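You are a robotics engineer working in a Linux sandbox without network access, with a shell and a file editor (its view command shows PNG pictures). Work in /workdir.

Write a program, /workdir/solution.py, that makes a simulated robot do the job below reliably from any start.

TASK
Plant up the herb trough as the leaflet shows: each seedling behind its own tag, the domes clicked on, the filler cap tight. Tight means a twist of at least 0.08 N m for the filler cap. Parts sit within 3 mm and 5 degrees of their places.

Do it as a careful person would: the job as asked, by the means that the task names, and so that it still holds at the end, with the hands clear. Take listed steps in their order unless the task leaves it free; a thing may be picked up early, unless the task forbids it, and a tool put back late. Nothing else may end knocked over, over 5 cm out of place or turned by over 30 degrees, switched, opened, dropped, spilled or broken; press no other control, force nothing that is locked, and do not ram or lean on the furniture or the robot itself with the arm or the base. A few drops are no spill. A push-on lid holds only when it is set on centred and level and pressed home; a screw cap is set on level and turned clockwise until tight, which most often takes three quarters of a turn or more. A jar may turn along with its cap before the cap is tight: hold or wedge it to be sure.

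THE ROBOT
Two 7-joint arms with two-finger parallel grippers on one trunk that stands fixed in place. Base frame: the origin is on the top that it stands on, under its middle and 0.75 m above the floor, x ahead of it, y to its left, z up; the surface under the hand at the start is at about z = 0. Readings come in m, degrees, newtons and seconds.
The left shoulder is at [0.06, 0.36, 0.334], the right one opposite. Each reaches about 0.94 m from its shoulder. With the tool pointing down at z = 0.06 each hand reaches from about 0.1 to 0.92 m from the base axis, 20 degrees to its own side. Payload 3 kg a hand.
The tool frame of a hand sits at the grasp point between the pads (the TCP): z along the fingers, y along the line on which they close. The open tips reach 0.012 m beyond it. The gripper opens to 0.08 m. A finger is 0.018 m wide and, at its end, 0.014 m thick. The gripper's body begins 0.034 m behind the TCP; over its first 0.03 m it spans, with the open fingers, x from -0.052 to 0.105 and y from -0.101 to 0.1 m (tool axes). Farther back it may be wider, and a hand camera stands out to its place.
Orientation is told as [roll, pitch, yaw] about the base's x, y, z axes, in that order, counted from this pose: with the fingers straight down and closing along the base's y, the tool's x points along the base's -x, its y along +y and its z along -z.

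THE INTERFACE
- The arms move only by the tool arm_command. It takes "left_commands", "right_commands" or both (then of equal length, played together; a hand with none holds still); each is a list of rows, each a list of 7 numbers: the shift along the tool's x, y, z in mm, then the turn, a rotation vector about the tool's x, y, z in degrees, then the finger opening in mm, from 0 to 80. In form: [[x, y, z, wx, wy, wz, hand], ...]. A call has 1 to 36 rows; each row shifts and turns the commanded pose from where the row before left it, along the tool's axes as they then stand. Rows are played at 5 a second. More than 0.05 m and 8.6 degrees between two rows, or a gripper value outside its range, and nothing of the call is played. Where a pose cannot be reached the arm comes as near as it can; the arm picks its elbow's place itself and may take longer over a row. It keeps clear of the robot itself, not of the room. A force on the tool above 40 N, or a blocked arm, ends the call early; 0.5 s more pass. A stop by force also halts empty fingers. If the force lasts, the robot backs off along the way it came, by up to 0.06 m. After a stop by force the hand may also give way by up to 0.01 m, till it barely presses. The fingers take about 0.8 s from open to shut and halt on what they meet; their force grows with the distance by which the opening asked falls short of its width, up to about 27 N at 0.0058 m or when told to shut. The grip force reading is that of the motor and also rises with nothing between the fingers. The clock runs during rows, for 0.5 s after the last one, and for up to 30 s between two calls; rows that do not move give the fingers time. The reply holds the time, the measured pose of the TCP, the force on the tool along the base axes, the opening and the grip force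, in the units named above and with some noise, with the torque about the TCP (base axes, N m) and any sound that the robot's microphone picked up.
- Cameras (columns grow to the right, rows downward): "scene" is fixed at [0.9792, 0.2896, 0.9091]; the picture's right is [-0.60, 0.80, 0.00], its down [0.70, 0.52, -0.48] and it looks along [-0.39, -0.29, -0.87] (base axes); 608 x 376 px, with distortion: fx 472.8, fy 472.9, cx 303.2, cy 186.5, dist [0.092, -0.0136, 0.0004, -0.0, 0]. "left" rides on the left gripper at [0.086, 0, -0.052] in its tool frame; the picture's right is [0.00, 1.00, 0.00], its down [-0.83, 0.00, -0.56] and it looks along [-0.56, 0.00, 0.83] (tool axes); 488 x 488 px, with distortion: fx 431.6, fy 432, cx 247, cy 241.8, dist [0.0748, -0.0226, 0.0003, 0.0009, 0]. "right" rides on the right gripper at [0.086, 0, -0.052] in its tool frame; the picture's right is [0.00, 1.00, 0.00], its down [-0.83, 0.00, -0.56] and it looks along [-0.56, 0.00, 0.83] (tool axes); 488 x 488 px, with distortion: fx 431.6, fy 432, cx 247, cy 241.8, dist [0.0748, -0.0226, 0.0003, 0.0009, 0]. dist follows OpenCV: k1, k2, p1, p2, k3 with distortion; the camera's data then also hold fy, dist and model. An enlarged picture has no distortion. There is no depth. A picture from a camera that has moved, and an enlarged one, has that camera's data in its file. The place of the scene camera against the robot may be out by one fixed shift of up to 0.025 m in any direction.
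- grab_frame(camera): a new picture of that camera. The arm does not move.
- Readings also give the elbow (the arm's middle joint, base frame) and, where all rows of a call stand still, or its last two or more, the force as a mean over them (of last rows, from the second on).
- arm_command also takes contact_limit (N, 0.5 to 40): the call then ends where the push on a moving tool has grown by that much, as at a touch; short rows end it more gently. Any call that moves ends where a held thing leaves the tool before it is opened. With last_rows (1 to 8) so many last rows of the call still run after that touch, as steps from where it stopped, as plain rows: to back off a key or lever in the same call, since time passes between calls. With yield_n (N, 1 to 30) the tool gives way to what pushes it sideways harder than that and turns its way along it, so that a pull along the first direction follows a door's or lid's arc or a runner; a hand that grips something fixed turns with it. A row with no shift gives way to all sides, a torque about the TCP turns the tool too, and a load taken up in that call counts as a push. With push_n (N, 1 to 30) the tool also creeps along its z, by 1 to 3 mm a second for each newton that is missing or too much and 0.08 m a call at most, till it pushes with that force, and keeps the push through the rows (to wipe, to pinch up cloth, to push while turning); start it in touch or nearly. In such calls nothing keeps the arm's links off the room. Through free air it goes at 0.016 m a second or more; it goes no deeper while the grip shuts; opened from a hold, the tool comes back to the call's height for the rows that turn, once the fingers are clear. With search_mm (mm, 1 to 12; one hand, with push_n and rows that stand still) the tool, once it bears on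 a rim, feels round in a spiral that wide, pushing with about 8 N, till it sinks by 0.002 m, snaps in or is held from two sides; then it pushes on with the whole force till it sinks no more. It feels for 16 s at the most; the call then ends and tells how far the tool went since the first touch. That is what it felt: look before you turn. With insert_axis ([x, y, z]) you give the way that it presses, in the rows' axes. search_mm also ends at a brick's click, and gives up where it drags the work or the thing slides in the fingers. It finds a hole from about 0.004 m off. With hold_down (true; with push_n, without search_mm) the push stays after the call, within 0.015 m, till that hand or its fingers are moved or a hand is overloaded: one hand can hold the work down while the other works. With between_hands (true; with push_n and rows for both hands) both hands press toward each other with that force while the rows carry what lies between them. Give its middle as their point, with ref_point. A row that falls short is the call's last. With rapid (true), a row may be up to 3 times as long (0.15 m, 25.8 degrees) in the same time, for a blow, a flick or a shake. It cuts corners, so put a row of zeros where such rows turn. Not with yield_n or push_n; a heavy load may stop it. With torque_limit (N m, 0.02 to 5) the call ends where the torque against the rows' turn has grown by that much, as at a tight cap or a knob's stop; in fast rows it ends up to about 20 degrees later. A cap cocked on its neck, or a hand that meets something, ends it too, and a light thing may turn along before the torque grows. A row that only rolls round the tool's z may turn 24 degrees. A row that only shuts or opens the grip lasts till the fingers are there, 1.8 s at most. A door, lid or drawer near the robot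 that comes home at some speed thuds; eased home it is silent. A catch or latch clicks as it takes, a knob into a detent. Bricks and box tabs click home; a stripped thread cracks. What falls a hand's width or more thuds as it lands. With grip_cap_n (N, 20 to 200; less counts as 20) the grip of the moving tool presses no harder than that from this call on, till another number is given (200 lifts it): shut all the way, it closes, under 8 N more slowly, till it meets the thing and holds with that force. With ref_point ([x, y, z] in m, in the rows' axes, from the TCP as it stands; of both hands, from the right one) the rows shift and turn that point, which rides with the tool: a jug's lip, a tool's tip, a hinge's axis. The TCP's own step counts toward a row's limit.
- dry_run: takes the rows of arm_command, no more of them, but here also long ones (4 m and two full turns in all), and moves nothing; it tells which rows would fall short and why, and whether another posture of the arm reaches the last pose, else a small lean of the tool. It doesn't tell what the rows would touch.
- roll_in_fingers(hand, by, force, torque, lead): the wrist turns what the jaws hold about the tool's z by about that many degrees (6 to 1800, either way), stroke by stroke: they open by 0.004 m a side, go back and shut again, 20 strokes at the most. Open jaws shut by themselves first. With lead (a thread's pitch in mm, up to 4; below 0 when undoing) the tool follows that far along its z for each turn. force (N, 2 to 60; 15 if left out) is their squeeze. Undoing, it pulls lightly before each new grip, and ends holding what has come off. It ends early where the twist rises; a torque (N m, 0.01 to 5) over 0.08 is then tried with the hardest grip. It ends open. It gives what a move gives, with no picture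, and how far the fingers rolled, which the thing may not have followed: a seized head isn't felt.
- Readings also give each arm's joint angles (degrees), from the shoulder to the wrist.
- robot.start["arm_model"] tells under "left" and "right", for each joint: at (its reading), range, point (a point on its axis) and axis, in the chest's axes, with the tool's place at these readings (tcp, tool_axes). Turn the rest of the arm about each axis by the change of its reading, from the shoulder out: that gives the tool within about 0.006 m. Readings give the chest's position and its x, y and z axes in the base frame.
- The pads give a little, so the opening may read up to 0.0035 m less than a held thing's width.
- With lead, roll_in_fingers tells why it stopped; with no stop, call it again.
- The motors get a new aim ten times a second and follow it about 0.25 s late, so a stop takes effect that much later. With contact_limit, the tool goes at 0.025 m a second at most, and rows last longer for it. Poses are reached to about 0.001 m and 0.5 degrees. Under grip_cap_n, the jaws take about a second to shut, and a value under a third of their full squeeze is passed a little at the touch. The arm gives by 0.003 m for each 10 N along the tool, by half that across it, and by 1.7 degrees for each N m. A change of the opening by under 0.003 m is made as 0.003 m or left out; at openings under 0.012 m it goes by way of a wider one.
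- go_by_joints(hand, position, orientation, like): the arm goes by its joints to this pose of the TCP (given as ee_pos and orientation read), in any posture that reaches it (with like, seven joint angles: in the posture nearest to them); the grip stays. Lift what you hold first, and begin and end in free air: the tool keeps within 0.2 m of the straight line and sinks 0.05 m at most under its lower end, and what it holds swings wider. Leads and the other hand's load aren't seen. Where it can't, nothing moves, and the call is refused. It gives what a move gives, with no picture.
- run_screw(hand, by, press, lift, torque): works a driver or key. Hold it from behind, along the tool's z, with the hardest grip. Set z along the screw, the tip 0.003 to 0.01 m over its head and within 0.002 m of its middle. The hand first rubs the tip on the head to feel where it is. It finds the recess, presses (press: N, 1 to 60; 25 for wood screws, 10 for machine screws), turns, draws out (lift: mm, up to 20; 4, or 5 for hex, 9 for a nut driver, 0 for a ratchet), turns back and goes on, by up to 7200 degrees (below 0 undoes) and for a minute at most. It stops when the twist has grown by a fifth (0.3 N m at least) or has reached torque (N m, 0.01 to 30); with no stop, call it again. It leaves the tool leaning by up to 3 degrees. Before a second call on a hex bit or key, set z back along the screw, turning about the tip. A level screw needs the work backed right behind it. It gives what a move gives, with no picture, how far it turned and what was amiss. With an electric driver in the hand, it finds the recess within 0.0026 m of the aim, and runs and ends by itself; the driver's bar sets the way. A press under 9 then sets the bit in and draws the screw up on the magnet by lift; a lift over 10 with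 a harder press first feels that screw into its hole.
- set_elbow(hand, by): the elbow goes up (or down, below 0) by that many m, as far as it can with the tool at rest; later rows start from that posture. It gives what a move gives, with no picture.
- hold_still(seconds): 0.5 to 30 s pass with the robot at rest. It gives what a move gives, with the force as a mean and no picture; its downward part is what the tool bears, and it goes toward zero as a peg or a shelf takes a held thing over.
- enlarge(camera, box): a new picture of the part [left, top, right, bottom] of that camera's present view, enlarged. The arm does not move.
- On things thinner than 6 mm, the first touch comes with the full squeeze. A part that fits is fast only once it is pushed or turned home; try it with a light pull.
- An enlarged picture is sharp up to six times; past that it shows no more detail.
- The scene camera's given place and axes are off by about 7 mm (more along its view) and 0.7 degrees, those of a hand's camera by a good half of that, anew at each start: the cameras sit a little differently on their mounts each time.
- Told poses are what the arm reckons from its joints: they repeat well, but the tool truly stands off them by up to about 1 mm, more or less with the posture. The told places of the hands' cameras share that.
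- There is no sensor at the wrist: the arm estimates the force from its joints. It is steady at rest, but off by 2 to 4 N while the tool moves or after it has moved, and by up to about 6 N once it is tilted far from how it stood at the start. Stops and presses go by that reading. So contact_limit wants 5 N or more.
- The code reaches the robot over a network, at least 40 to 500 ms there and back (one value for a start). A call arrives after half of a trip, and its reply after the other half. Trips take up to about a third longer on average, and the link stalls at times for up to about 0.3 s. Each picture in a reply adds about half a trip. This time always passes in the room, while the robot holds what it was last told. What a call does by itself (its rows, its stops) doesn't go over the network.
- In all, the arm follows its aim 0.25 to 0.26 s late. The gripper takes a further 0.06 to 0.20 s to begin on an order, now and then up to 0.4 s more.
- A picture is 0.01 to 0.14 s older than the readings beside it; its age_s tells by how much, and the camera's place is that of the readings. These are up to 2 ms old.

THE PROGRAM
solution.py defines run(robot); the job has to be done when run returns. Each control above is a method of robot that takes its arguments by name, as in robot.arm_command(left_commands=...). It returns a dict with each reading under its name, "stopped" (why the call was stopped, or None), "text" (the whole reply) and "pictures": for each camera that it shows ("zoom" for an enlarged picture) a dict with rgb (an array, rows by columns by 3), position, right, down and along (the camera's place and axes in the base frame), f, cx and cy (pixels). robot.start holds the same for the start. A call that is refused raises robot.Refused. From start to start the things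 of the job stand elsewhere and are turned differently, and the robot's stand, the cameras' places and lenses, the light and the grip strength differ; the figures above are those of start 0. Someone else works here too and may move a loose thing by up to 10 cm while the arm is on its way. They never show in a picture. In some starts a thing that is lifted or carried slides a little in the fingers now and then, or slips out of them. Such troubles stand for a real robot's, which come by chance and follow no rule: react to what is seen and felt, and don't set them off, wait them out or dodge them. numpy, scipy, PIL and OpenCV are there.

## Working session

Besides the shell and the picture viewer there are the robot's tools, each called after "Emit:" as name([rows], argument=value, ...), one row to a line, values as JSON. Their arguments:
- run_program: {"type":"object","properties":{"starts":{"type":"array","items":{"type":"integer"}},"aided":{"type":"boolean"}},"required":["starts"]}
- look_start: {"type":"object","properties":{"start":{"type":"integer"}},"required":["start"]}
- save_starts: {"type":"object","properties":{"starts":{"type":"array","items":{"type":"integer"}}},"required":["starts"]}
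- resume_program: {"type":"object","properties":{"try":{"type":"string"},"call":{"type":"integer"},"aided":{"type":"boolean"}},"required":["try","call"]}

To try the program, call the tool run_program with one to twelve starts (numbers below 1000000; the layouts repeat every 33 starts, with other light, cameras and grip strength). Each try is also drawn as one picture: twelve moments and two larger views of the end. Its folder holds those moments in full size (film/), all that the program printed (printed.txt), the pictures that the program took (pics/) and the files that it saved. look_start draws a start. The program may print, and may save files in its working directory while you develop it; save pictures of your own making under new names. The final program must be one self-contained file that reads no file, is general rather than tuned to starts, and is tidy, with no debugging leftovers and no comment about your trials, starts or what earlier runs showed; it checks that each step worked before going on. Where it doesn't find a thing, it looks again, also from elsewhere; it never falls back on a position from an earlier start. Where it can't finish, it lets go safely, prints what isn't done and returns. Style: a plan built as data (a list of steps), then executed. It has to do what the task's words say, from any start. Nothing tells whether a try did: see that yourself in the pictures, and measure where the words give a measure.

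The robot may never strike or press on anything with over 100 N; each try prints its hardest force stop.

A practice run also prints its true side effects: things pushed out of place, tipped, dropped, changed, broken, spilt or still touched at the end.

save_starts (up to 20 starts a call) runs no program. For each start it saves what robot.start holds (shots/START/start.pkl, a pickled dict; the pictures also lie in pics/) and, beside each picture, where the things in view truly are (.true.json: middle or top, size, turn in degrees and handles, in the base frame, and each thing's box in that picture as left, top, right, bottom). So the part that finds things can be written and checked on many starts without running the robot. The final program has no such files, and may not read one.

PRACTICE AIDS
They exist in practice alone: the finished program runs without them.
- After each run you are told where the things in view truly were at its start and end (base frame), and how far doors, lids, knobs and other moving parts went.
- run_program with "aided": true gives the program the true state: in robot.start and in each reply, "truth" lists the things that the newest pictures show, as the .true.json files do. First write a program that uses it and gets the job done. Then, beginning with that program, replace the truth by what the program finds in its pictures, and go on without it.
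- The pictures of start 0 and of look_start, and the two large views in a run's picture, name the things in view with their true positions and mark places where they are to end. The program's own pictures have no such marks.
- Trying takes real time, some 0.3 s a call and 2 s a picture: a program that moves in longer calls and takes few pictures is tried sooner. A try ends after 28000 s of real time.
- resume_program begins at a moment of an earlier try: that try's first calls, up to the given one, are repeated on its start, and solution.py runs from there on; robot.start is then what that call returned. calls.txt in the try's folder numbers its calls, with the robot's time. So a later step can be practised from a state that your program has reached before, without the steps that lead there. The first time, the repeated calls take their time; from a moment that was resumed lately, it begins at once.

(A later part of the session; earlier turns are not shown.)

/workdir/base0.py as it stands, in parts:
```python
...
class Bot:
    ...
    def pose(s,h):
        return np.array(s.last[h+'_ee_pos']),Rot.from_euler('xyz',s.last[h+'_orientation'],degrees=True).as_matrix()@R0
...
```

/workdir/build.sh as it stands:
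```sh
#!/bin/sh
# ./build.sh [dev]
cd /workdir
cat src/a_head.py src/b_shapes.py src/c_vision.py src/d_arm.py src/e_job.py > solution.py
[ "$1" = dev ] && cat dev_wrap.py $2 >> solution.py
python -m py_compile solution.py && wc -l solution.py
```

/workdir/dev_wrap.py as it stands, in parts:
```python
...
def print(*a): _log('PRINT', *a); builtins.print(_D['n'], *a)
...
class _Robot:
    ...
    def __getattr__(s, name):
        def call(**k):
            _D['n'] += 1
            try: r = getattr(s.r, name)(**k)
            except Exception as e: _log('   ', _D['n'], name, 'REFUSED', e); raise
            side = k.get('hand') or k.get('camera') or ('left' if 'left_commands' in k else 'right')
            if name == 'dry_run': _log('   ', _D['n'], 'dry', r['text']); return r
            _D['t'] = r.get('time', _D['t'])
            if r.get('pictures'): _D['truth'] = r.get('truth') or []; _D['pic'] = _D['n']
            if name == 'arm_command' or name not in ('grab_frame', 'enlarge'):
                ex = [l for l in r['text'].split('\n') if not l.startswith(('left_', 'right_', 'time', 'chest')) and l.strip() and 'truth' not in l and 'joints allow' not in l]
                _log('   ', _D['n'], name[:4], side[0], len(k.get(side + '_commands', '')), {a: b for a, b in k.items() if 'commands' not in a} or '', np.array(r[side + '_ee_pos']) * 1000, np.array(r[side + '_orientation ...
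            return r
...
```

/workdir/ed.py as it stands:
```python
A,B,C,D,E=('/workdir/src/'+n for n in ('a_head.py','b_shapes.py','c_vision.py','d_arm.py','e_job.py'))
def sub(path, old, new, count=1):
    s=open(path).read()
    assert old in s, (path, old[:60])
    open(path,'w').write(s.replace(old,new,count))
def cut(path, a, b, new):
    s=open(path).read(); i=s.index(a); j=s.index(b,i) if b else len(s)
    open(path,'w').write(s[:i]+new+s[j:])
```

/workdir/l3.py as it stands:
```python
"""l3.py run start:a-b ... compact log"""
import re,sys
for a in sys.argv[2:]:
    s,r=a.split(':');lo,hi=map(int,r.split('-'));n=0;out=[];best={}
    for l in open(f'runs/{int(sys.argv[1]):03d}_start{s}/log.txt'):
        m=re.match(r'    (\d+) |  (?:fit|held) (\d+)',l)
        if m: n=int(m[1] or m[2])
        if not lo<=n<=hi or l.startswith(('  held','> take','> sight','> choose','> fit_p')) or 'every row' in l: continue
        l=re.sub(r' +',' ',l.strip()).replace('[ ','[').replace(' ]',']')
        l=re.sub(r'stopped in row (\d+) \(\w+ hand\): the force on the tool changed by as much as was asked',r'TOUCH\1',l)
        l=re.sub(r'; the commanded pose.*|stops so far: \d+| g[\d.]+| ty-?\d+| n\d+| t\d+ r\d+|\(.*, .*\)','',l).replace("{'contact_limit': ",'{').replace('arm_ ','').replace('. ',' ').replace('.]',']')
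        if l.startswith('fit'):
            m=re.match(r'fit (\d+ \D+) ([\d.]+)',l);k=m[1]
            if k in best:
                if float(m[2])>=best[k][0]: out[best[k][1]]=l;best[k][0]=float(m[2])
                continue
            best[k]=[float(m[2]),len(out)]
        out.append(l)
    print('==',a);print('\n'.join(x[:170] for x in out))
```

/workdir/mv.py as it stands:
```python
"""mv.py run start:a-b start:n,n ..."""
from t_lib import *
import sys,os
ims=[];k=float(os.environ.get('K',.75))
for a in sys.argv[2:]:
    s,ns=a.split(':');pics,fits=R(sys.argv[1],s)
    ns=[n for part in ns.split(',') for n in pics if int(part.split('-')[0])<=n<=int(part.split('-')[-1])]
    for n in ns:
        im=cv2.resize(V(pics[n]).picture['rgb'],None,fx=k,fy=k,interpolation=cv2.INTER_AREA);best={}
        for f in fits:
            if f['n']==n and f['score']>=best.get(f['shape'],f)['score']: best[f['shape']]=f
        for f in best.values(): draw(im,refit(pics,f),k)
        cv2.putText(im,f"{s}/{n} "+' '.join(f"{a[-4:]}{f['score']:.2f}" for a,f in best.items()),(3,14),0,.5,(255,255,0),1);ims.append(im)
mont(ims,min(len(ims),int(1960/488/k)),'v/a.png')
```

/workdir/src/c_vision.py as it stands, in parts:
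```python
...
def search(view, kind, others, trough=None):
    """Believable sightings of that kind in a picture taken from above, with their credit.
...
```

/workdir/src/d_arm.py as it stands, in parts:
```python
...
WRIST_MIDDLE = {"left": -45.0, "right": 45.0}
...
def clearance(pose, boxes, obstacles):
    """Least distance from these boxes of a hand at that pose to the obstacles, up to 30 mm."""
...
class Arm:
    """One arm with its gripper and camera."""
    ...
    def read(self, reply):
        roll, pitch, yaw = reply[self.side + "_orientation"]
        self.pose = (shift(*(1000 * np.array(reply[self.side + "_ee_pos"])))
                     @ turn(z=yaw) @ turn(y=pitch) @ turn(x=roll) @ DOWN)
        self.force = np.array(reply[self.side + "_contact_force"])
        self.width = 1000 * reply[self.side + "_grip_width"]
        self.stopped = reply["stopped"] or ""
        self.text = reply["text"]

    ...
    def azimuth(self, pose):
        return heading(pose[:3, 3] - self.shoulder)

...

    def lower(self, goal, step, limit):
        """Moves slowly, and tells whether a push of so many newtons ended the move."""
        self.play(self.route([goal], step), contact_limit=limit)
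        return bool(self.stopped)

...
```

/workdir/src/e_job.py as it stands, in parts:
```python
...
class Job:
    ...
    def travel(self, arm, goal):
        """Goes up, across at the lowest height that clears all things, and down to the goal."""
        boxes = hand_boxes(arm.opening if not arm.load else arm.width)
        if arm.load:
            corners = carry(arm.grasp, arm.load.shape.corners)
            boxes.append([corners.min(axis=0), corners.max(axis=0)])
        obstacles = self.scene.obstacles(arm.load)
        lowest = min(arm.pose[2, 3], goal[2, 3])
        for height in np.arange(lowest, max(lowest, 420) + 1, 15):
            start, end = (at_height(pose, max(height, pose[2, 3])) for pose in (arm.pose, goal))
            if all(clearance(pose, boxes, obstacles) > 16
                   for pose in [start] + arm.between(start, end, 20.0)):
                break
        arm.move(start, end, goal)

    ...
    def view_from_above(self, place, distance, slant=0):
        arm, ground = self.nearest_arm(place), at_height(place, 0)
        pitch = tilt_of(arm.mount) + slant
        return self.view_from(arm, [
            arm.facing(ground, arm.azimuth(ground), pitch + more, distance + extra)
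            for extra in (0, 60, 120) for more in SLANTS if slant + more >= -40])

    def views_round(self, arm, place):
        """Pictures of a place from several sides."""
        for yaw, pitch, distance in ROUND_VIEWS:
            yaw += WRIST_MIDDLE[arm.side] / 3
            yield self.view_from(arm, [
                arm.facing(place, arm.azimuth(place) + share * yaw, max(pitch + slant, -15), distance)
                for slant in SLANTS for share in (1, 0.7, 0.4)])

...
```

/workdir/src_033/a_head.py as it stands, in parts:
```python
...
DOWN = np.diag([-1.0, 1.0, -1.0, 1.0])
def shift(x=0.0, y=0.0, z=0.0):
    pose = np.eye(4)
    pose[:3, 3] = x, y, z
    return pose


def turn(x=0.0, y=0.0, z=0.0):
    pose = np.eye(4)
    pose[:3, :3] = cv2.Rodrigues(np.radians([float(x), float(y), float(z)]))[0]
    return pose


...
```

```bash
cd /workdir && cat > x_post.py <<'E'

def run(robot):
    job = Job(robot); f = open('j.txt', 'w')
    job.scene.leaflet.pose = shift(227, -37) @ turn(z=87)
    old = Arm.read
    def read(arm, r):
        old(arm, r); arm.j = np.array(r[arm.side + '_joint angles']); arm.e = 1000 * np.array(r[arm.side + '_elbow'])
        f.write(f"{arm.side[0]} {arm.pose[:3,3].round()} {np.round(r[arm.side + '_orientation'])} j{arm.j.round()} e{arm.e.round()} {arm.stopped[:60]}\n"); f.flush()
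    Arm.read = read; Arm.look = lambda a: None
    for arm, places in zip(job.arms, (((538, 228), (480, 420), (590, 90), (400, 250)), ((640, -10), (480, -300), (560, -150), (400, -400)))):
        for p in places:
            f.write(f'-- {p}\n')
            try:
                job.view_from_above(shift(*p, 0), 320)
                list(job.views_round(arm, shift(*p, 30)))
                for yaw in (-140, 0, 140, 0):
                    job.travel(arm, shift(*p, 130) @ turn(z=arm.azimuth(shift(*p)) + WRIST_MIDDLE[arm.side] + yaw) @ DOWN)
                job.travel(arm, arm.rest)
            except Trouble as t: f.write(str(t) + '\n')
E
./build.sh dev x_post.py
```

```text
1879 solution.py
```

Emit:
run_program(starts=[25], aided=true)

```text
start 25: the program ran to its end; ended at 489 s after 85 calls; force stops 0; side effects: none; picture: runs/035_start25/film.png
truly, at the start (base frame, m): herb trough middle [0.525, -0.008, 0.031], turned 85.0 degrees; pot deck middle [0.497, -0.406, 0.025], turned 180.0 degrees; wick pot middle [0.655, -0.158, 0.027], turned -145.0 degrees; basil seedling middle [0.519, 0.312, 0.036], turned 89.0 degrees; basil tag middle [0.6, 0.396, 0.025], turned 89.0 degrees; wick pot middle [0.532, -0.277, 0.032], turned 88.0 degrees; chive seedling middle [0.522, 0.38, 0.038], turned 152.0 degrees; chive tag middle [0.599, 0.226, 0.025], turned 89.0 degrees; wick pot middle [0.412, -0.239, 0.032], turned 72.0 degrees; red kale seedling middle [0.533, 0.232, 0.035], turned -51.0 degrees; red kale tag middle [0.599, 0.311, 0.025], turned 89.0 degrees; filler cap middle [0.534, -0.208, 0.013], turned 88.0 degrees; clear dome middle [0.424, 0.228, 0.047], turned 89.0 degrees; clear dome middle [0.424, 0.313, 0.047], turned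 89.0 degrees; clear dome middle [0.425, 0.398, 0.047], turned 89.0 degrees; herb trough leaflet middle [0.227, -0.037, 0.133], turned 87.0 degrees
truly, at the end (base frame, m): herb trough middle [0.525, -0.008, 0.031], turned 85.0 degrees; pot deck middle [0.497, -0.406, 0.025], turned 180.0 degrees; wick pot middle [0.655, -0.158, 0.027], turned -145.0 degrees; basil seedling middle [0.519, 0.312, 0.036], turned 89.0 degrees; basil tag middle [0.6, 0.396, 0.025], turned 89.0 degrees; wick pot middle [0.532, -0.277, 0.032], turned 88.0 degrees; chive seedling middle [0.522, 0.38, 0.038], turned 152.0 degrees; chive tag middle [0.599, 0.226, 0.025], turned 89.0 degrees; wick pot middle [0.412, -0.239, 0.032], turned 72.0 degrees; red kale seedling middle [0.533, 0.232, 0.035], turned -51.0 degrees; red kale tag middle [0.599, 0.311, 0.025], turned 89.0 degrees; filler cap middle [0.534, -0.208, 0.013], turned 88.0 degrees; clear dome middle [0.424, 0.228, 0.047], turned 89.0 degrees; clear dome middle [0.424, 0.313, 0.047], turned 89.0 degrees; clear dome middle [0.425, 0.398, 0.047], turned 89.0 degrees; folded shorts middle [0.515, 0.705, 0.024], turned 91.0 degrees
```

```bash
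cd /workdir && sed -E 's/\. +/ /g; s/ +/ /g; s/\[ /[/g; s/\.\]/]/g' runs/035_start25/j.txt | cut -c1-120
```

```text
-- (538, 228)
r [400 -558 360] [0 -0 -0] j[3 -33 -29 142 -16 68 -16] e[-49 -405 639] 
l [579 216 230] [-0 34 -16] j[3 26 15 96 -5 92 4] e[271 328 581] 
l [601 190 189] [0 45 -30] j[10 43 15 77 -15 106 -4] e[327 293 510] 
l [508 197 170] [0 0 44] j[10 4 10 142 -1 35 65] e[157 328 644] 
l [549 269 169] [0 0 -105] j[-3 6 13 138 -2 36 -93] e[176 347 639] 
l [522 238 283] [-0 20 -30] j[3 3 13 120 -5 77 -12] e[153 336 646] 
l [537 228 132] [-0 -0 162] j[-5 12 20 138 -8 31 -177] e[203 345 627] 
l [537 229 129] [0 -0 159] j[-6 12 20 138 -8 30 -180] e[205 346 626] 
l [537 228 129] [0 0 -61] j[12 12 4 138 -1 30 -44] e[199 326 627] 
l [538 228 130] [0 -0 80] j[29 12 -13 138 5 30 92] e[194 308 627] 
l [537 228 130] [0 0 -61] j[10 11 5 139 -2 30 -44] e[199 328 628] 
l [402 559 360] [0 0 -0] j[-16 -29 -12 143 -7 66 -25] e[-23 354 650] 
-- (480, 420)
l [522 425 229] [0 34 8] j[-7 14 -1 114 0 86 0] e[214 381 621] 
l [580 407 173] [0 55 -7] j[-3 42 1 82 -8 110 -7] e[334 371 512] 
l [465 380 171] [0 0 68] j[1 -7 -4 155 -1 33 66] e[103 365 658] 
l [473 462 171] [0 0 -82] j[6 -5 -20 152 -3 33 -93] e[114 383 655] 
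l [460 422 282] [-0 20 -7] j[3 -10 -9 134 -6 75 -11] e[89 372 659] 
l [480 420 133] [0 -0 -174] j[10 2 -18 152 2 26 -183] e[152 370 647] 
l [481 420 131] [0 -0 -177] j[10 2 -18 152 2 26 -186] e[154 369 647] 
l [481 419 130] [0 -0 -37] j[13 2 -20 152 2 26 -46] e[154 368 647] 
l [480 420 130] [-0 -0 103] j[16 2 -24 152 2 26 94] e[154 368 647] 
l [480 420 131] [0 -0 -37] j[9 2 -17 152 1 26 -46] e[153 369 647] 
l [400 558 360] [-0 -0 -0] j[-6 -31 -21 143 -12 66 -20] e[-38 379 645] 
-- (590, 90)
l [628 70 229] [0 34 -27] j[22 48 8 59 -5 107 3] e[324 239 484] 
l [624 59 200] [0 35 -42] j[26 50 8 61 -12 104 -8] e[320 222 476] 
l [555 66 169] [-0 0 33] j[30 17 1 122 -0 41 64] e[209 273 611] 
l [609 129 171] [0 0 -117] j[3 21 21 117 -11 44 -87] e[245 321 601] 
l [575 103 283] [-0 20 -42] j[17 20 13 98 -8 83 -10] e[228 290 605] 
l [590 90 132] [-0 -0 151] j[-4 28 32 117 -23 41 -167] e[274 332 580] 
l [590 90 130] [0 0 148] j[-5 29 33 117 -23 41 -170] e[276 334 578] 
l [590 90 130] [0 -0 -72] j[18 24 9 118 -6 38 -41] e[251 284 588] 
l [590 90 129] [-0 0 68] j[43 25 -16 118 11 38 87] e[227 237 586] 
l [590 90 130] [0 0 -72] j[18 24 9 118 -6 38 -41] e[251 284 588] 
l [400 559 360] [-0 0 0] j[-13 -30 -16 143 -8 66 -23] e[-29 362 648] 
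-- (400, 250)
l [441 236 228] [0 34 -18] j[7 4 11 128 -1 83 1] e[161 331 643] 
l [483 194 173] [-0 55 -33] j[13 31 13 102 -11 103 -2] e[283 289 562] 
l [388 238 176] [0 10 42] j[10 -15 8 161 17 41 47] e[54 349 660] 
l [412 291 170] [0 0 -108] j[23 -15 -13 163 -7 32 -92] e[63 379 660] 
l [383 260 283] [0 20 -33] j[14 -22 5 146 -3 74 -13] e[19 362 658] 
l [399 250 132] [-0 -0 160] j[37 -8 -21 164 -7 24 -177] e[103 364 658] 
l [399 249 130] [0 -0 157] j[38 -8 -22 164 -6 23 -181] e[106 363 657] 
l [400 249 130] [0 0 -63] j[22 -7 -5 164 -2 23 -43] e[102 350 658] 
l [400 249 129] [0 0 77] j[8 -7 11 164 4 23 93] e[99 338 658] 
l [400 250 129] [-0 0 -63] j[20 -7 -3 164 -1 23 -44] e[103 348 658] 
l [402 559 359] [-0 0 -0] j[-10 -29 -19 142 -10 66 -22] e[-30 372 648] 
-- (640, -10)
r [640 -9 233] [0 24 31] j[31 48 0 57 -0 99 -0] e[309 -210 482] 
r [629 -21 204] [0 15 46] j[30 36 2 83 -5 75 -12] e[276 -230 542] 
r [663 -47 169] [-0 0 121] j[14 34 15 96 -11 51 -87] e[289 -279 552] 
r [602 11 168] [0 0 -29] j[43 30 -10 102 7 48 59] e[236 -214 568] 
r [626 -23 282] [-0 20 46] j[32 36 0 71 -5 92 -13] e[273 -225 541] 
r [639 -11 131] [-0 -0 -64] j[45 37 -16 97 13 48 87] e[256 -196 537] 
r [640 -10 130] [0 0 76] j[22 37 10 97 -8 47 -40] e[290 -251 538] 
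r [639 -9 130] [-0 0 -144] j[2 42 35 96 -29 51 -168] e[321 -305 522] 
r [640 -10 130] [-0 -0 76] j[22 37 10 97 -8 47 -40] e[290 -251 539] 
r [400 -558 359] [0 0 0] j[-12 -30 -16 143 -9 66 -23] e[-30 -365 648] 
-- (480, -300)
r [522 -294 229] [-0 34 8] j[4 14 4 114 -1 86 1] e[216 -343 621] 
r [571 -261 174] [-0 55 23] j[10 42 6 83 -10 110 -5] e[326 -305 515] 
r [486 -344 168] [0 0 98] j[-8 -4 11 151 1 32 -96] e[123 -354 654] 
r [453 -265 168] [0 0 -52] j[-11 -8 26 155 7 32 61] e[97 -331 657] 
r [461 -308 282] [-0 20 23] j[-7 -10 16 135 -3 75 -14] e[87 -340 659] 
r [480 -300 129] [0 0 -87] j[-12 2 19 152 -2 26 96] e[155 -352 646] 
r [481 -300 130] [-0 -0 53] j[-15 2 23 152 -2 25 -43] e[155 -352 647] 
r [481 -301 130] [-0 -0 -167] j[-19 3 26 152 -2 26 -184] e[156 -354 646] 
r [480 -300 130] [-0 0 53] j[-12 2 19 152 -2 26 -43] e[154 -351 647] 
r [401 -559 359] [-0 0 0] j[-34 -28 3 143 2 65 -32] e[-2 -313 651] 
-- (560, -150)
r [600 -134 229] [1 34 23] j[-1 39 33 81 -15 100 10] e[315 -322 534] 
r [617 -106 188] [-0 45 37] j[12 58 29 56 -26 117 -1] e[350 -256 443] 
r [576 -191 169] [0 0 113] j[-39 24 58 127 -30 44 -74] e[236 -413 604] 
r [526 -122 169] [-0 -0 -37] j[-10 13 37 132 -13 38 73] e[201 -335 628] 
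r [543 -162 282] [-0 20 38] j[-16 13 43 111 -13 80 -6] e[200 -342 628] 
r [560 -150 130] [0 0 -72] j[-4 19 26 129 -15 35 105] e[237 -336 607] 
r [560 -151 130] [-0 0 68] j[-30 28 52 127 -36 40 -20] e[261 -399 589] 
r [559 -150 130] [0 -0 -152] j[-45 47 70 125 -59 54 -147] e[290 -483 530] 
r [559 -150 129] [0 -0 68] j[-29 28 51 127 -35 40 -21] e[261 -398 589] 
r [403 -558 362] [-0 -0 0] j[-66 -33 31 142 18 68 -46] e[52 -237 637] 
-- (400, -400)
r [442 -405 230] [-0 35 -7] j[-70 3 63 131 -2 82 3] e[148 -386 647] 
r [498 -386 173] [0 55 8] j[-44 41 51 104 -25 107 14] e[282 -485 538] 
r [395 -444 169] [0 0 83] j[-130 44 106 161 -58 52 -57] e[-11 -566 577] 
r [393 -382 173] [0 10 -66] j[-142 26 129 164 -19 40 72] e[27 -468 640] 
r [380 -404 281] [0 20 8] j[-131 38 130 147 -27 83 12] e[9 -516 616] 
r [400 -400 130] [-0 -0 -101] j[-140 14 126 165 -27 26 114] e[81 -430 652] 
r [400 -399 129] [-0 -0 38] j[-120 28 101 163 -53 35 -8] e[63 -517 621] 
r [400 -399 129] [-0 -0 178] j[-114 52 93 160 -72 56 -137] e[35 -618 533] 
r [400 -400 130] [-0 -0 38] j[-120 29 101 163 -54 36 -8] e[61 -522 618] 
r [400 -556 360] [-0 0 -0] j[-146 51 128 140 -38 80 4] e[-80 -532 574] 
```

```bash
cd /workdir && cat > x_post.py <<'E'

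def run(robot):
    job = Job(robot); f = open('j.txt', 'w')
    job.scene.leaflet.pose = shift(227, -37) @ turn(z=87)
    old = Arm.read
    def read(arm, r):
        old(arm, r); arm.j = np.array(r[arm.side + '_joint angles']); arm.e = 1000 * np.array(r[arm.side + '_elbow']); arm.r = r
    def show(arm, tag):
        r = arm.r
        f.write(f"{tag} {arm.side[0]} t{r['time']:.0f} {arm.pose[:3,3].round()} {np.round(r[arm.side + '_orientation'])} j{arm.j.round()} e{arm.e.round()} {arm.stopped[:60]}\n"); f.flush()
    Arm.read = read; Arm.look = lambda a: None
    mv = Arm.move; mode = [0]
    def move(arm, *g):
        mv(arm, *g)
        if abs(arm.j[2]) > 25:
            show(arm, 'before')
            try:
                if mode[0] == 0: arm.read(robot.set_elbow(hand=arm.side, by=0.2))
                else:
                    j = arm.j.copy(); j[0] = j[0] + j[2] * np.cos(np.radians(j[1])); j[2] = 0
                    arm.read(robot.go_by_joints(hand=arm.side, position=arm.r[arm.side + '_ee_pos'], orientation=arm.r[arm.side + '_orientation'], like=j.tolist()))
                show(arm, ' after')
                f.write(' '.join(l for l in arm.text.split('\n') if not l.startswith(('left', 'right', 'chest', 'time')))[:200] + '\n')
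            except robot.Refused as e: f.write(f'REF {e}\n')
    Arm.move = move
    arm = job.arms[1]
    for mode[0] in (0, 1):
        for p in ((480, -300), (560, -150), (400, -400)):
            f.write(f'-- {p}\n')
            try:
                job.view_from_above(shift(*p, 0), 320)
                list(job.views_round(arm, shift(*p, 30)))
                for yaw in (-140, 0, 140, 0):
                    job.travel(arm, shift(*p, 160) @ turn(z=arm.azimuth(shift(*p)) + WRIST_MIDDLE[arm.side] + yaw) @ DOWN)
                job.travel(arm, arm.rest)
            except Trouble as t: f.write(str(t) + '\n')
E
./build.sh dev x_post.py
```

```text
1896 solution.py
```

Emit:
run_program(starts=[25], aided=true)

```text
start 25: the program ran to its end; ended at 369 s after 72 calls; force stops 0; side effects: none; picture: runs/036_start25/film.png
truly, at the start (base frame, m): herb trough middle [0.525, -0.008, 0.031], turned 85.0 degrees; pot deck middle [0.497, -0.406, 0.025], turned 180.0 degrees; wick pot middle [0.655, -0.158, 0.027], turned -145.0 degrees; basil seedling middle [0.519, 0.312, 0.036], turned 89.0 degrees; basil tag middle [0.6, 0.396, 0.025], turned 89.0 degrees; wick pot middle [0.532, -0.277, 0.032], turned 88.0 degrees; chive seedling middle [0.522, 0.38, 0.038], turned 152.0 degrees; chive tag middle [0.599, 0.226, 0.025], turned 89.0 degrees; wick pot middle [0.412, -0.239, 0.032], turned 72.0 degrees; red kale seedling middle [0.533, 0.232, 0.035], turned -51.0 degrees; red kale tag middle [0.599, 0.311, 0.025], turned 89.0 degrees; filler cap middle [0.534, -0.208, 0.013], turned 88.0 degrees; clear dome middle [0.424, 0.228, 0.047], turned 89.0 degrees; clear dome middle [0.424, 0.313, 0.047], turned 89.0 degrees; clear dome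 middle [0.425, 0.398, 0.047], turned 89.0 degrees; herb trough leaflet middle [0.227, -0.037, 0.133], turned 87.0 degrees
truly, at the end (base frame, m): herb trough middle [0.525, -0.008, 0.031], turned 85.0 degrees; pot deck middle [0.497, -0.406, 0.025], turned 180.0 degrees; wick pot middle [0.655, -0.158, 0.027], turned -145.0 degrees; basil seedling middle [0.519, 0.312, 0.036], turned 89.0 degrees; basil tag middle [0.6, 0.396, 0.025], turned 89.0 degrees; wick pot middle [0.532, -0.277, 0.032], turned 88.0 degrees; chive seedling middle [0.522, 0.38, 0.038], turned 152.0 degrees; chive tag middle [0.599, 0.226, 0.025], turned 89.0 degrees; wick pot middle [0.412, -0.239, 0.032], turned 72.0 degrees; red kale seedling middle [0.533, 0.232, 0.035], turned -51.0 degrees; red kale tag middle [0.599, 0.311, 0.025], turned 89.0 degrees; filler cap middle [0.534, -0.208, 0.013], turned 88.0 degrees; clear dome middle [0.424, 0.228, 0.047], turned 89.0 degrees; clear dome middle [0.424, 0.313, 0.047], turned 89.0 degrees; clear dome middle [0.425, 0.398, 0.047], turned 89.0 degrees; folded shorts middle [0.515, 0.705, 0.024], turned 91.0 degrees
```

```bash
cd /workdir && sed -E 's/\. +/ /g; s/ +/ /g; s/\[ /[/g; s/\.\]/]/g' runs/036_start25/j.txt | grep -v '^ *$' | cut -c1-150 | head -90
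```

```text
-- (480, -300)
-- (560, -150)
before r t74 [578 -190 169] [-0 0 113] j[-25 18 43 128 -19 40 -81] e[224 -373 616] 
 after r t75 [578 -190 169] [-0 0 113] j[-11 15 29 128 -12 39 -86] e[216 -350 621] 
before r t102 [561 -150 160] [0 -0 68] j[-3 15 26 128 -10 38 -38] e[217 -332 619] 
 after r t103 [561 -150 160] [0 -0 68] j[-3 15 26 128 -10 38 -38] e[217 -332 619] 
before r t110 [560 -150 161] [0 0 -152] j[-26 21 48 128 -24 40 -168] e[234 -375 610] 
 after r t111 [560 -150 161] [0 0 -152] j[-19 18 41 128 -19 39 -172] e[227 -359 615] 
-- (400, -400)
before r t144 [394 -383 174] [0 10 -67] j[-35 -20 32 163 29 43 39] e[51 -300 655] 
 after r t146 [394 -383 173] [0 10 -67] j[-18 -18 13 164 20 40 45] e[46 -336 659] 
before r t172 [400 -399 160] [-0 -0 178] j[18 -18 -29 166 -16 31 -174] e[48 -406 657] 
 after r t173 [400 -399 160] [-0 -0 178] j[18 -18 -29 166 -16 31 -174] e[48 -406 657] 
-- (480, -300)
before r t204 [454 -266 167] [0 -0 -52] j[-27 -9 42 155 11 32 58] e[96 -316 656] 
 after r t206 [454 -266 168] [0 -0 -52] j[8 -7 6 155 1 32 65] e[102 -346 658] 
-- (560, -150)
before r t257 [577 -190 168] [0 0 112] j[-12 15 30 128 -12 39 -86] e[217 -351 620] 
 after r t259 [577 -190 168] [0 -0 112] j[11 13 7 128 -2 39 -93] e[207 -321 623] 
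before r t292 [560 -151 160] [-0 0 -152] j[-4 15 26 129 -10 38 -178] e[216 -334 620] 
 after r t294 [560 -151 160] [-0 0 -152] j[16 14 7 129 -2 37 -184] e[206 -309 622] 
before r t306 [401 -558 361] [0 -0 0] j[1 -32 -28 142 -16 68 -17] e[-47 -401 640] 
 after r t307 [401 -558 361] [0 -0 0] j[-20 -29 -10 143 -5 66 -26] e[-21 -346 650] 
-- (400, -400)
before r t340 [400 -400 160] [0 0 -102] j[-37 -18 35 166 21 31 80] e[60 -300 655] 
 after r t342 [400 -399 160] [0 0 -102] j[-18 -16 13 166 8 30 89] e[55 -338 660] 
before r t356 [400 -400 160] [0 0 179] j[24 -19 -36 166 -22 31 -170] e[44 -421 654] 
 after r t358 [400 -400 160] [0 0 179] j[3 -16 -12 166 -7 29 -181] e[50 -378 660] 
```

```bash
cd /workdir && cat > e1.py <<'E'
from ed import *
sub(D,'''        self.force = np''','''        self.joints = np.array(reply[self.side + "_joint angles"])
        self.force = np''')
sub(D,'''    def lower(self''','''    def untwist(self):
        """Brings the elbow back up where many moves have let it wander sideways."""
        base, shoulder, twist, *rest = map(float, self.joints)
        if abs(twist) > 25:
            angles = Rotation.from_matrix((self.pose @ DOWN)[:3, :3]).as_euler("xyz", degrees=True)
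            with suppress(self.robot.Refused):
                self.read(self.robot.go_by_joints(
                    hand=self.side, position=(self.pose[:3, 3] / 1000).tolist(),
                    orientation=angles.tolist(), like=[base + twist, shoulder, 0.0, *rest]))

    def lower(self''')
sub(E,'''            boxes.append([corners.min(axis=0), corners.max(axis=0)])
        obstacles = self.scene.obstacles(arm.load)
''','''            boxes.append([corners.min(axis=0), corners.max(axis=0)])
        obstacles = self.scene.obstacles(arm.load)
        if not arm.load and clearance(arm.pose, boxes, obstacles) > 20:
            arm.untwist()
''')
sub('/workdir/dev_wrap.py',"'w%.1f g%.1f' % (r[side + '_grip_width'] * 1000, r[side + '_grip_force'])","'w%.1f g%.1f j%.0f' % (r[side + '_grip_width'] * 1000, r[side + '_grip_force'], r[side + '_joint angles'][2])")
E
python e1.py
cat > t_i.py <<'E'
"""t_i.py run [word]: inspect results and what followed"""
import re,glob,sys
for f in sorted(glob.glob(f'runs/{int(sys.argv[1]):03d}_start*/log.txt')):
    L=open(f).read().split('\n');last=None
    for i,l in enumerate(L):
        if l.startswith('> inspect') and sys.argv[2] in l:
            fits=[];j=i+1
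            while L[j].startswith(('    ','  fit')):
                if L[j].startswith('  fit'): fits.append(L[j])
                j+=1
            if not fits: continue
            b=max(fits[1::2],key=lambda x:float(re.search(r' (\d\.\d\d) ',x)[1]));nxt=[]
            for m in L[j:]:
                if m.startswith(('> pick','> hand_over','> set_down','> set_in','> shove','PRINT')): nxt.append(re.sub(r' t\d+ r\d+|> |PRINT [\w ]+: |pick |the ','',m)[:34])
                if m.startswith(('PRINT','> inspect','STEP')): break
            key=(l.split(' t')[0],nxt)
            if key!=last: print(f.split('start')[1][:-8],re.sub(r' +',' ',re.sub(r' d \[.*?\]| n\d+|  fit| l\[.*?\]','',b)).replace('[ ','['),'|',', '.join(nxt))
            last=key
E
python t_i.py 34 tag; python t_i.py 34 seedling
```

```text
23  1125 basil tag 0.90 1.00 [559.5 -115.4 62.4] y-62.1 ERR [0.2 -0.1 -0.7] ty114 tt87 | right basil tag at-3 lean105, hand met something on its way to b
23  1166 basil tag 0.92 1.00 [559.6 -115.2 63.1] y-62.8 ERR [0.3 0. -0.4] ty114 tt87 | right basil tag at-3 lean90, hand met something on its way to b
23  1187 basil tag 0.91 1.00 [559.5 -115.2 62.9] y-62.2 ERR [0.2 0.1 -0.3] ty114 tt87 | right basil tag at-3 lean105, fingers did not close on basil tag
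23  1237 chive tag 0.80 1.00 [576.5 94.7 1.7] y-30.2 ERR [-0.1 0.3 -1. ] ty150 tt90 | right chive tag at-3 lean105, hand met something on its way to c
23  1260 chive tag 0.80 1.00 [576.7 94.8 2.6] y-31.4 ERR [0. 0.5 -0.3] ty150 tt90 | left chive tag at-3 lean105, hand met something on its way to c
23  1282 chive tag 0.81 1.00 [576.7 94.7 2.2] y-30.6 ERR [0.1 0.4 -0.6] ty150 tt90 | right chive tag at-3 lean105, hand met something on its way to c
23  1304 chive tag 0.80 1.00 [576.5 94.7 1.8] y-30.8 ERR [-0.1 0.3 -0.9] ty150 tt90 | left chive tag at-3 lean105, hand met something on its way to c
23  1345 red kale tag 0.90 1.00 [608. -16.5 1.3] y-50.5 ERR [0.1 -0.3 -0.5] ty-52 tt90 | right basil tag at-3 lean105, hand met something on its way to b
23  1365 red kale tag 0.88 1.00 [607.9 -16.7 1.5] y-50.5 ERR [-0. -0.5 -0.7] ty-52 tt90 | right chive tag at-3 lean105, hand met something on its way to c
23  1386 red kale tag 0.89 1.00 [608. -16.5 1.1] y-51.0 ERR [0.1 -0.3 -0.9] ty-52 tt90 | right basil tag at-3 lean105, hand met something on its way to b
23  1408 red kale tag 0.88 1.00 [608. -16.5 1.8] y-50.8 ERR [0.1 -0.3 -0.4] ty-52 tt90 | right basil tag at-3 lean90, hand met something on its way to b
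24  1062 chive tag 0.85 1.00 [614. 72.5 0.6] y-96.5 ERR [0.1 0.3 -0.4] ty84 tt90 | chive tag is out of reach
25  492 basil tag 0.79 1.00 [561.8 180.6 16.1] y-4.8 ERR [-0.7 0.3 -0.6] ty174 tt112 | left red kale seedling at8 lean60, hand met something on its way to r
25  516 basil tag 0.81 1.00 [561.7 180.7 16. ] y-4.3 ERR [-0.8 0.4 -0.8] ty174 tt112 | left red kale seedling at8 lean60, set_down left, stopped in row 13 (left hand): arm
25  578 basil tag 0.81 1.00 [562. 180.7 15.9] y-5.6 ERR [-0.7 0.4 -0.8] ty174 tt112 | left red kale seedling at10 lean55, hand met something on its way to r
25  600 basil tag 0.75 1.00 [562. 180.7 16.1] y-5.8 ERR [-0.7 0.4 -0.8] ty174 tt112 | left dome at72 lean25, set_down left
25  659 chive tag 0.88 1.00 [626.6 111.9 1.4] y-14.6 ERR [-0.3 0.5 -1.2] ty-15 tt90 | chive tag is out of reach
25  763 red kale tag 0.86 1.00 [600.2 197.6 7.1] y-42.8 ERR [-0.6 0.7 -1.3] ty125 tt81 | left red kale tag at-3 lean90, fingers did not close on red kale 
26  460 basil tag 0.85 1.00 [581.8 11. 0.4] y90.0 ERR [-0.3 0.4 -0. ] ty-92 tt90 | right basil tag at19 lean75, set_down right
26  493 basil tag 0.89 1.00 [602.7 -359.1 6.8] y89.3 ERR [-0.3 -0.2 -0.6] ty-90 tt90 | right basil tag at-3 lean90, hand_over right, set_in left basil tag(-90.0, -38.0
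26  1004 red kale tag 0.91 1.00 [664.5 -17.5 2.2] y-163.4 ERR [0.6 -1.2 -0.1] ty15 tt90 | right red kale tag at10 lean90, red kale tag has slipped out of fi
27  271 basil tag 0.58 0.96 [547.2 20.3 59.1] y94.3 ERR [0.8 -0.7 -2.2] ty95 tt44 | basil tag is out of reach
27  364 red kale tag 0.90 1.00 [558.7 309.7 6.3] y-53.6 ERR [0.5 0.3 -0.5] ty127 tt90 | left red kale tag at19 lean90, set_down left
27  396 red kale tag 0.92 1.00 [518. 329.8 6.4] y-60.5 ERR [0.6 0.3 -0.6] ty120 tt90 | left red kale tag at-3 lean90, hand_over left, set_in right red kale tag(50.0, -3, red kale tag did not go down into 
29  255 basil tag 0.55 1.00 [601.6 -65.4 62.8] y94.9 ERR [2.5 0.2 -0.8] ty98 tt44 | basil tag is out of reach
29  339 chive tag 0.85 1.00 [682.1 184.3 19.3] y-101.8 ERR [0.2 -0.3 0.6] ty83 tt107 | left chive tag at-3 lean90, hand_over left, set_in right chive tag(-20.0, -38., chive tag did not go down into its
29  398 chive tag 0.79 0.91 [573.4 -56.8 51.1] y98.0 ERR [0.3 0.1 0.1] ty-82 tt0 | chive tag is out of reach
29  455 red kale tag 0.81 1.00 [555.4 122.2 3. ] y86.6 ERR [0.4 -0.2 0.3] ty-95 tt90 | left dome at72 lean0, set_down left
29  513 red kale tag 0.82 1.00 [555.4 122.1 2.7] y87.4 ERR [0.3 -0.3 0.1] ty-95 tt90 | right red kale tag at10 lean90, fingers did not close on red kale 
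29  539 red kale tag 0.81 1.00 [547. 122.1 2.8] y86.2 ERR [-0.1 -0.4 0.4] ty-95 tt90 | right red kale tag at10 lean90, red kale tag is not where it was
29  560 red kale tag 0.81 1.00 [547. 122. 3.] y85.9 ERR [-0. -0.5 0.3] ty-95 tt90 | left dome at72 lean0, set_down left
29  589 red kale tag 0.80 1.00 [547. 122. 2.9] y85.7 ERR [-0. -0.5 0.4] ty-95 tt90 | left red kale tag at10 lean90, fingers did not close on red kale 
29  616 red kale tag 0.81 1.00 [511.4 121.2 2.6] y92.0 ERR [-0.6 -0.2 0.1] ty-89 tt90 | red kale tag is out of reach
30  246 basil tag 0.84 1.00 [568.7 89.8 2.7] y-80.0 ERR [0. 0.1 0.1] ty-79 tt90 | left basil tag at-3 lean105, fingers did not close on basil tag
30  269 basil tag 0.84 1.00 [568.7 84. 1.6] y-83.0 ERR [1. 0.1 -0.3] ty-81 tt90 | basil tag is out of reach
30  282 basil tag 0.85 1.00 [568.6 84.1 2.3] y-82.7 ERR [0.9 0.1 -0. ] ty-81 tt90 | left basil tag at-3 lean105, fingers did not close on basil tag
30  352 chive tag 0.81 1.00 [568.1 121.4 2.2] y-112.7 ERR [0.4 0.4 0.2] ty68 tt90 | chive tag is out of reach
30  420 red kale tag 0.22 1.00 [517.6 61.4 99.4] y90.7 ERR [4.6 -15.2 46.2] ty134 tt83 | left red kale tag at24 lean0, fingers did not close on red kale 
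30  443 red kale tag 0.21 1.00 [521.1 46.6 126.8] y90.3 ERR [12.1 -15.7 72.1] ty134 tt83 | right red kale tag at24 lean0, red kale tag is not where it was
30  465 red kale tag 0.22 1.00 [521.4 46.1 127.1] y90.5 ERR [12.3 -16.7 72.6] ty134 tt83 | left red kale tag at24 lean0, fingers did not close on red kale 
30  489 red kale tag 0.23 1.00 [521.5 39.9 129. ] y89.8 ERR [12.5 -18.1 70.8] ty134 tt83 | right red kale tag at24 lean0, fingers did not close on red kale 
31  266 basil tag 0.63 0.99 [609. 34. 62.3] y-139.8 ERR [11.5 -14.7 -1.5] ty41 tt90 | right basil tag at10 lean90, fingers did not close on basil tag
31  349 basil tag 0.87 1.00 [623.9 -17.5 2.6] y-100.4 ERR [0.3 1.2 -0.2] ty-101 tt90 | right basil tag at-3 lean105, fingers did not close on basil tag
31  454 red kale tag 0.89 1.00 [593.9 73.4 63.9] y-68.8 ERR [0.2 -0.6 -0.2] ty112 tt92 | left red kale tag at-3 lean90, hand_over left, set_in right red kale tag(50.0, -3, PRINT All done.
23  214 basil seedling 0.50 1.00 [443.7 83. 15.8] y175.3 ERR [-0.1 1.1 -0.5] ty149 tt82 | right basil seedling at8 lean75, basil seedling is not where it was
23  233 basil seedling 0.34 1.00 [445.7 74.3 2. ] y-165.8 ERR [2. -7.5 -15.5] ty149 tt82 | right basil seedling at8 lean105, hand met something on its way to b
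23  278 basil seedling 0.49 1.00 [443.6 82.9 15.6] y-174.8 ERR [-0.1 1. -0.9] ty149 tt82 | right basil seedling at8 lean90, basil seedling is not where it was
23  297 basil seedling 0.50 1.00 [443.6 82.7 15.7] y171.5 ERR [-0.2 0.9 -0.7] ty149 tt82 | left dome at72 lean25, set_down left
23  330 basil seedling 0.55 1.00 [443.8 83. 16. ] y-146.4 ERR [0. 1.1 -0.4] ty149 tt82 | right basil seedling at8 lean60, set_down right
23  368 basil seedling 0.98 1.00 [483.8 -406.8 21.5] y50.6 ERR [0.4 0.5 -0. ] ty150 tt90 | right basil seedling at8 lean105, hand_over right, set_down left
23  508 basil seedling 0.84 1.00 [523.9 230.5 21.2] y99.9 ERR [-0.8 1.3 -0.7] ty45 tt90 | right chive seedling at8 lean90, set_down right
23  544 basil seedling 0.92 1.00 [675.4 47.2 17.1] y70.9 ERR [0.4 1.6 -1.2] ty-30 tt90 | left chive seedling at8 lean105, hand_over left, set_down right
23  648 basil seedling 0.70 1.00 [602.4 167.6 21.8] y-178.0 ERR [0.6 2. -1.6] ty-21 tt90 | left dome at72 lean0, set_down left
23  803 basil seedling 0.70 1.00 [602.5 167.4 20.3] y141.5 ERR [0.5 1.9 -0.6] ty-21 tt90 | red kale seedling is out of reach
23  821 basil seedling 0.71 1.00 [602.4 167.4 20.7] y-141.8 ERR [0.4 1.9 -0.6] ty-21 tt90 | left red kale seedling at10 lean75, set_down left
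23  860 basil seedling 0.92 1.00 [672.2 48.1 16.9] y71.3 ERR [-1.1 -1.4 -2.3] ty150 tt90 | left red kale seedling at8 lean105, hand_over left, set_down right
23  941 basil seedling 0.84 0.80 [466.7 157.1 21.2] y-176.9 ERR [0.4 2.3 -0.6] ty173 tt90 | left dome at72 lean0, set_down left
23  970 basil seedling 0.86 1.00 [466.6 157. 20.8] y-146.7 ERR [0.4 2.2 -0.6] ty173 tt90 | left red kale seedling at8 lean90, set_down left
23  1004 basil seedling 0.92 1.00 [676.3 46.9 17.1] y91.3 ERR [-1.2 -1.4 -2.1] ty-31 tt90 | left red kale seedling at8 lean105, hand_over left, set_down right
24  153 basil seedling 0.95 1.00 [356.7 -165.3 16.1] y-174.6 ERR [0.1 0.9 0.4] ty-8 tt90 | basil seedling is out of reach
24  255 basil seedling 0.64 1.00 [474.2 101.6 16.6] y132.8 ERR [-1.3 -0.5 0.4] ty-90 tt90 | left dome at72 lean25, set_down left, chive seedling is not to be seen
24  432 basil seedling 0.60 1.00 [474.2 101.6 16.5] y132.8 ERR [-1.3 -0.5 0.3] ty-90 tt90 | left red kale seedling at28.5 lean, set_down left
24  465 basil seedling 0.65 1.00 [474.2 102. 16.8] y107.1 ERR [-1.3 -0.3 0.4] ty-90 tt90 | chive seedling is out of reach
25  178 basil seedling 0.89 0.67 [524. 48.2 60.4] y-27.8 ERR [-0.9 -0.4 0.6] ty29 tt16 | right basil seedling at28.5 lean0, set_in right basil seedling(-90.0,
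25  308 basil seedling 0.83 1.00 [539.1 229.5 20.7] y-17.3 ERR [-0.8 -1.8 -0.3] ty-16 tt85 | left red kale seedling at8 lean90, red kale seedling is not where it 
25  329 basil seedling 0.83 1.00 [538.9 229.9 20.2] y-78.8 ERR [-0.9 -1.5 -0.9] ty-16 tt85 | left red kale seedling at8 lean60, set_down left, stopped in row 3 (left hand): arm 
25  374 basil seedling 0.84 1.00 [531.7 230.5 19.9] y-110.9 ERR [-0.7 -1.8 -0.6] ty-2 tt85 | left red kale seedling at8 lean60, set_down left, stopped in row 16 (left hand): arm
25  417 basil seedling 0.83 1.00 [527.4 229.8 19.7] y-82.1 ERR [-0.4 -1.5 -0.8] ty5 tt84 | left red kale seedling at8 lean60, set_down left, stopped in row 15 (left hand): arm
26  233 basil seedling 0.70 1.00 [526.4 229.6 21.2] y-118.9 ERR [0.4 -0.9 -0.2] ty21 tt90 | right chive seedling at10 lean90, set_down right
26  266 basil seedling 0.93 1.00 [544.3 -367.6 21.6] y71.7 ERR [-1. -1.3 0.2] ty-30 tt90 | right chive seedling at8 lean105, hand_over right, set_down left
26  373 basil seedling 0.82 1.00 [525.9 -8.2 71.3] y-53.4 ERR [-1. -1.1 0.8] ty128 tt54 | right red kale seedling at28.5 lea, set_down right
```

```bash
cd /workdir && python l3.py 34 23:1132-1138 23:1173-1180 23:1246-1252 30:254-262 29:522-530 26:1012-1023 25:770-779 | grep -v "^>\|dry" | cut -c1-130
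```

```text
== 23:1132-1138
1134 r 10 [571.1 -105.6 123.1] [-4.4 17.7 22.6] F [-1 -0.9 0.6] w17.7
fit 1135 basil tag 0.95 1.00 [559.6 -115.6 61.6] y-62.9 l[35 -78.9] d [-0 -0 -0] ERR [0.3 -0.3 -1.2] tt87
1136 r 8 {8} [563.6 -111.8 93.2] [-3.9 17.8 22.7] F [-1 -0.4 0] w17.7
fit 1137 basil tag 0.95 1.00 [560 -115.3 61.2] y-62.5 l[34.4 -78.4] d [-0 -0 -0] ERR [0.6 0.1 -1.4] tt87
1138 r 7 {8} [560 -113.7 77.8] [-3.7 19.1 22.9] F [0.8 1.4 0.1] w17.7 TOUCH7
PRINT basil tag: the hand met something on its way to the basil tag
== 23:1173-1180
1175 r 10 [554.3 -115.1 127.2] [-3.3 1.8 24] F [-0.4 -0.3 -1.3] w18.3
fit 1176 basil tag 0.95 0.85 [560.3 -115.2 60.1] y-63.2 l[33.9 -77] d [-0 -0 -0] ERR [1 0.2 -2] tt87
1177 r 2 [559.2 -112 125.7] [-3.1 5.2 23.5] F [-1.4 0.1 -0.8] w18.3
1178 r 9 {8} [556.9 -114.2 94] [-3.1 5.2 23.5] F [-0.5 -0.4 0.5] w18.3
fit 1179 basil tag 0.95 0.77 [560.3 -115.1 60.2] y-63.1 l[33.6 -77.3] d [-0.1 0.1 -0] ERR [1 0.4 -1.9] tt87
1180 r 7 {8} [555.7 -116.7 75.9] [-3.2 5.7 23.5] F [-2 0.5 1.3] w18.3 TOUCH7
PRINT basil tag: the hand met something on its way to the basil tag
== 23:1246-1252
1247 r 29 [579.1 103.6 65.2] [-0.1 12.7 59.7] F [-1.7 0 0] w17.7
fit 1248 chive tag 0.94 0.94 [577 94.3 -0] y-30.4 l[75.2 -44.7] d [0 -0 -0.6] ERR [0.3 -0 -1.2] tt90
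1249 r 2 [581.5 104.4 65.3] [-0.5 14 59.1] F [-0.7 -0.5 -0.8] w17.7
1250 r 9 {8} [578.9 96.5 33.4] [-0.5 14 59.1] F [-1 -0.1 0.9] w17.7
fit 1251 chive tag 0.92 0.88 [577.6 94.6 -0.3] y-29.8 l[77.2 -45.7] d [-0 -0 -0.2] ERR [1 0.3 -2.2] tt90
1252 r 7 {8} [578.5 96.2 26.3] [-0.7 14.7 59.1] F [-2.1 -1.1 -0.2] w17.7 TOUCH5
PRINT chive tag: the hand met something on its way to the chive tag
== 30:254-262
255 l 31 [578.7 89.7 65.4] [-0.8 -13.1 -168.7] F [0.6 -0.3 -0.8] w17.8
fit 256 basil tag 0.94 1.00 [567.5 89.2 1.9] y-79.6 l[17.1 -90.1] d [-0.2 0 -0.2] ERR [-1.1 -0.4 -0.7] tt90
257 l 9 {8} [570 89.9 34] [-0.8 -13.1 -169.2] F [0.2 -0.6 0.1] w17.8
fit 258 basil tag 0.92 0.78 [567.2 89.2 1.7] y-79.5 l[17.1 -89.6] d [-0.2 -0 -0.2] ERR [-1.4 -0.3 -0.7] tt90
259 l 7 {8} [564.1 87.8 14.2] [0.1 -13.4 -169.4] F [0 -0.2 -0.2] w17.8 TOUCH7
260 l 2 [564.3 89.4 15.4] [0.1 -13.4 -169.4] F [1.3 0.8 -1.5] w17.8
261 l 3 [564.2 89.3 15.5] [0.1 -13.4 -169.4] F [0.9 1.5 -0.9] w0.0
262 l 3 [564.2 89.3 15.5] [0.1 -13.4 -169.4] F [0.9 1.2 -1.6] w18.1
PRINT basil tag: the fingers did not close on the basil tag
== 29:522-530
523 r 31 [576.9 135.8 66.2] [1.7 13 86] F [-0.1 0.5 0.3] w47.0
fit 524 red kale tag 0.92 0.60 [554.7 123.1 2] y82.8 l[7.2 90] d [-0.1 -0.2 0.6] ERR [-0.4 0.6 -0.1] tt90
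525 r 3 [576.1 141.6 63.5] [0.4 18.3 85.6] F [0.6 0.9 0.4] w47.0
526 r 8 {8} [575 131.7 33.3] [0.1 17.6 85.5] F [0.1 0.8 1.8] w47.0
fit 527 red kale tag 1.00 0.38 [554.5 123.2 1.4] y82.3 l[7.7 88.6] d [0 0 -0.2] ERR [-0.6 0.5 -0.2] tt90
528 r 7 {8} [574.2 125 14.6] [-0.4 17.6 85.4] F [-0.4 2 7.9] w47.0
529 r 3 [575.1 126.2 16.6] [-0.6 17.3 85.1] F [0.5 2.7 13.2] w18.6
530 r 3 [575.2 126.2 16.8] [-0.6 17.3 85.1] F [0.6 0.3 2] w46.7
PRINT red kale tag: the fingers did not close on the red kale tag
== 26:1012-1023
1013 r 36 [660.9 2.6 66] [0.8 -1.5 -165.2] F [2.6 1.1 -0.7] w47.0 hardest press of base, trunk or arm so far: 39 N | 
fit 1014 red kale tag 0.85 1.00 [663 -17.5 -0.5] y-163.5 l[-87.3 -24.4] d [-1.5 0.1 -8] ERR [-1.1 -1.2 -2.7] tt90
1015 r 2 [657.5 -1.7 65.9] [-1 2 -164.8] F [2.5 2.3 -1.2] w47.0 hardest press of base, trunk or arm so far: 39 N | 
1016 r 9 {8} [658.3 0.2 33.6] [-0.2 2.6 -165.3] F [2.9 1.8 -0.9] w47.0 hardest press of base, trunk or arm so far: 39 N | 
fit 1017 red kale tag 0.83 1.00 [664.4 -17.6 1.3] y-166.9 l[-86.7 -22.8] d [-0.2 -0 -0.2] ERR [0.5 -1.2 -0.6] tt90
1018 r 6 {8} [658.7 -0.3 12.4] [-0.1 1.2 -165.3] F [1.2 1 0.5] w47.0 hardest press of base, trunk or arm so far: 39 N |  | TOUCH6
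1019 r 2 [658.7 -0.6 13.4] [-0.2 1.2 -165.3] F [1.9 1.6 -0.5] w47.0 hardest press of base, trunk or arm so far: 39 N | 
1020 r 3 [658.8 -0.6 13.5] [-0.2 1.2 -165.3] F [1.8 1.6 -0.4] w36.8 hardest press of base, trunk or arm so far: 39 N | 
1021 r 6 {30} [658.8 -0.3 15.4] [0 1.3 -165.3] F [0.3 2 -0.7] w8.8 hardest press of base, trunk or arm so far: 39 N | , the hardes
1022 r 3 [659 -0.3 37.9] [0 1.3 -165.3] F [2.6 1.2 -0.7] w0.0 hardest press of base, trunk or arm so far: 39 N | , the hardest at 
fit 1023 red kale tag 0.23 0.33 [664.5 -16.4 24.8] y-166.5 l[-86.7 -23] d [-0.3 1.8 -0.5] ERR [-3.4 10 22.9] tt90
PRINT red kale tag: the red kale tag has slipped out of the fingers
== 25:770-779
771 l 32 [596.3 214 68.8] [15.2 -10.8 -147.9] F [-0.3 3.7 3.5] w19.6 hardest press of base, trunk or arm so far: 47 N | 
fit 772 red kale tag 0.88 1.00 [599.7 197.9 8.9] y-41.3 l[46.7 -69.3] d [-0.5 0.3 1.1] ERR [-1 0.3 -1] tt81
773 l 3 [591.9 211.3 70] [14.3 -6.5 -146.1] F [1.7 3.9 0.9] w19.6 hardest press of base, trunk or arm so far: 47 N | 
774 l 8 {8} [593 202.8 40.4] [14.2 -6.6 -146.6] F [0.7 2 2.1] w19.6 hardest press of base, trunk or arm so far: 47 N | 
fit 775 red kale tag 0.68 0.69 [600.8 198.8 9.9] y-42.6 l[46 -70.1] d [1.1 1.2 0.9] ERR [-0 1.5 -0] tt81
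776 l 6 {8} [594.5 198.4 22.9] [14.5 -6.2 -146.6] F [1.2 2.9 1.8] w19.6 hardest press of base, trunk or arm so far: 47 N |  | TOUC
777 l 2 [594.4 198.4 24] [14.5 -6.3 -146.6] F [0.5 2.3 0.1] w19.6 hardest press of base, trunk or arm so far: 47 N | 
778 l 3 [594.5 198.4 24] [14.5 -6.3 -146.6] F [0.5 2.4 0.2] w0.0 hardest press of base, trunk or arm so far: 47 N | 
779 l 3 [594.5 198.4 23.9] [14.5 -6.3 -146.6] F [0.6 2.5 0.1] w19.9 hardest press of base, trunk or arm so far: 47 N | 
PRINT red kale tag: the fingers did not close on the red kale tag
```

```bash
cd /workdir && K=.8 python mv.py 34 23:1136-1137,1178-1179,1250-1251 30:259-260 29:527-528 26:1016-1017 25:776-777 27:271 29:255 24:570-572
```

```text
(no output)
```

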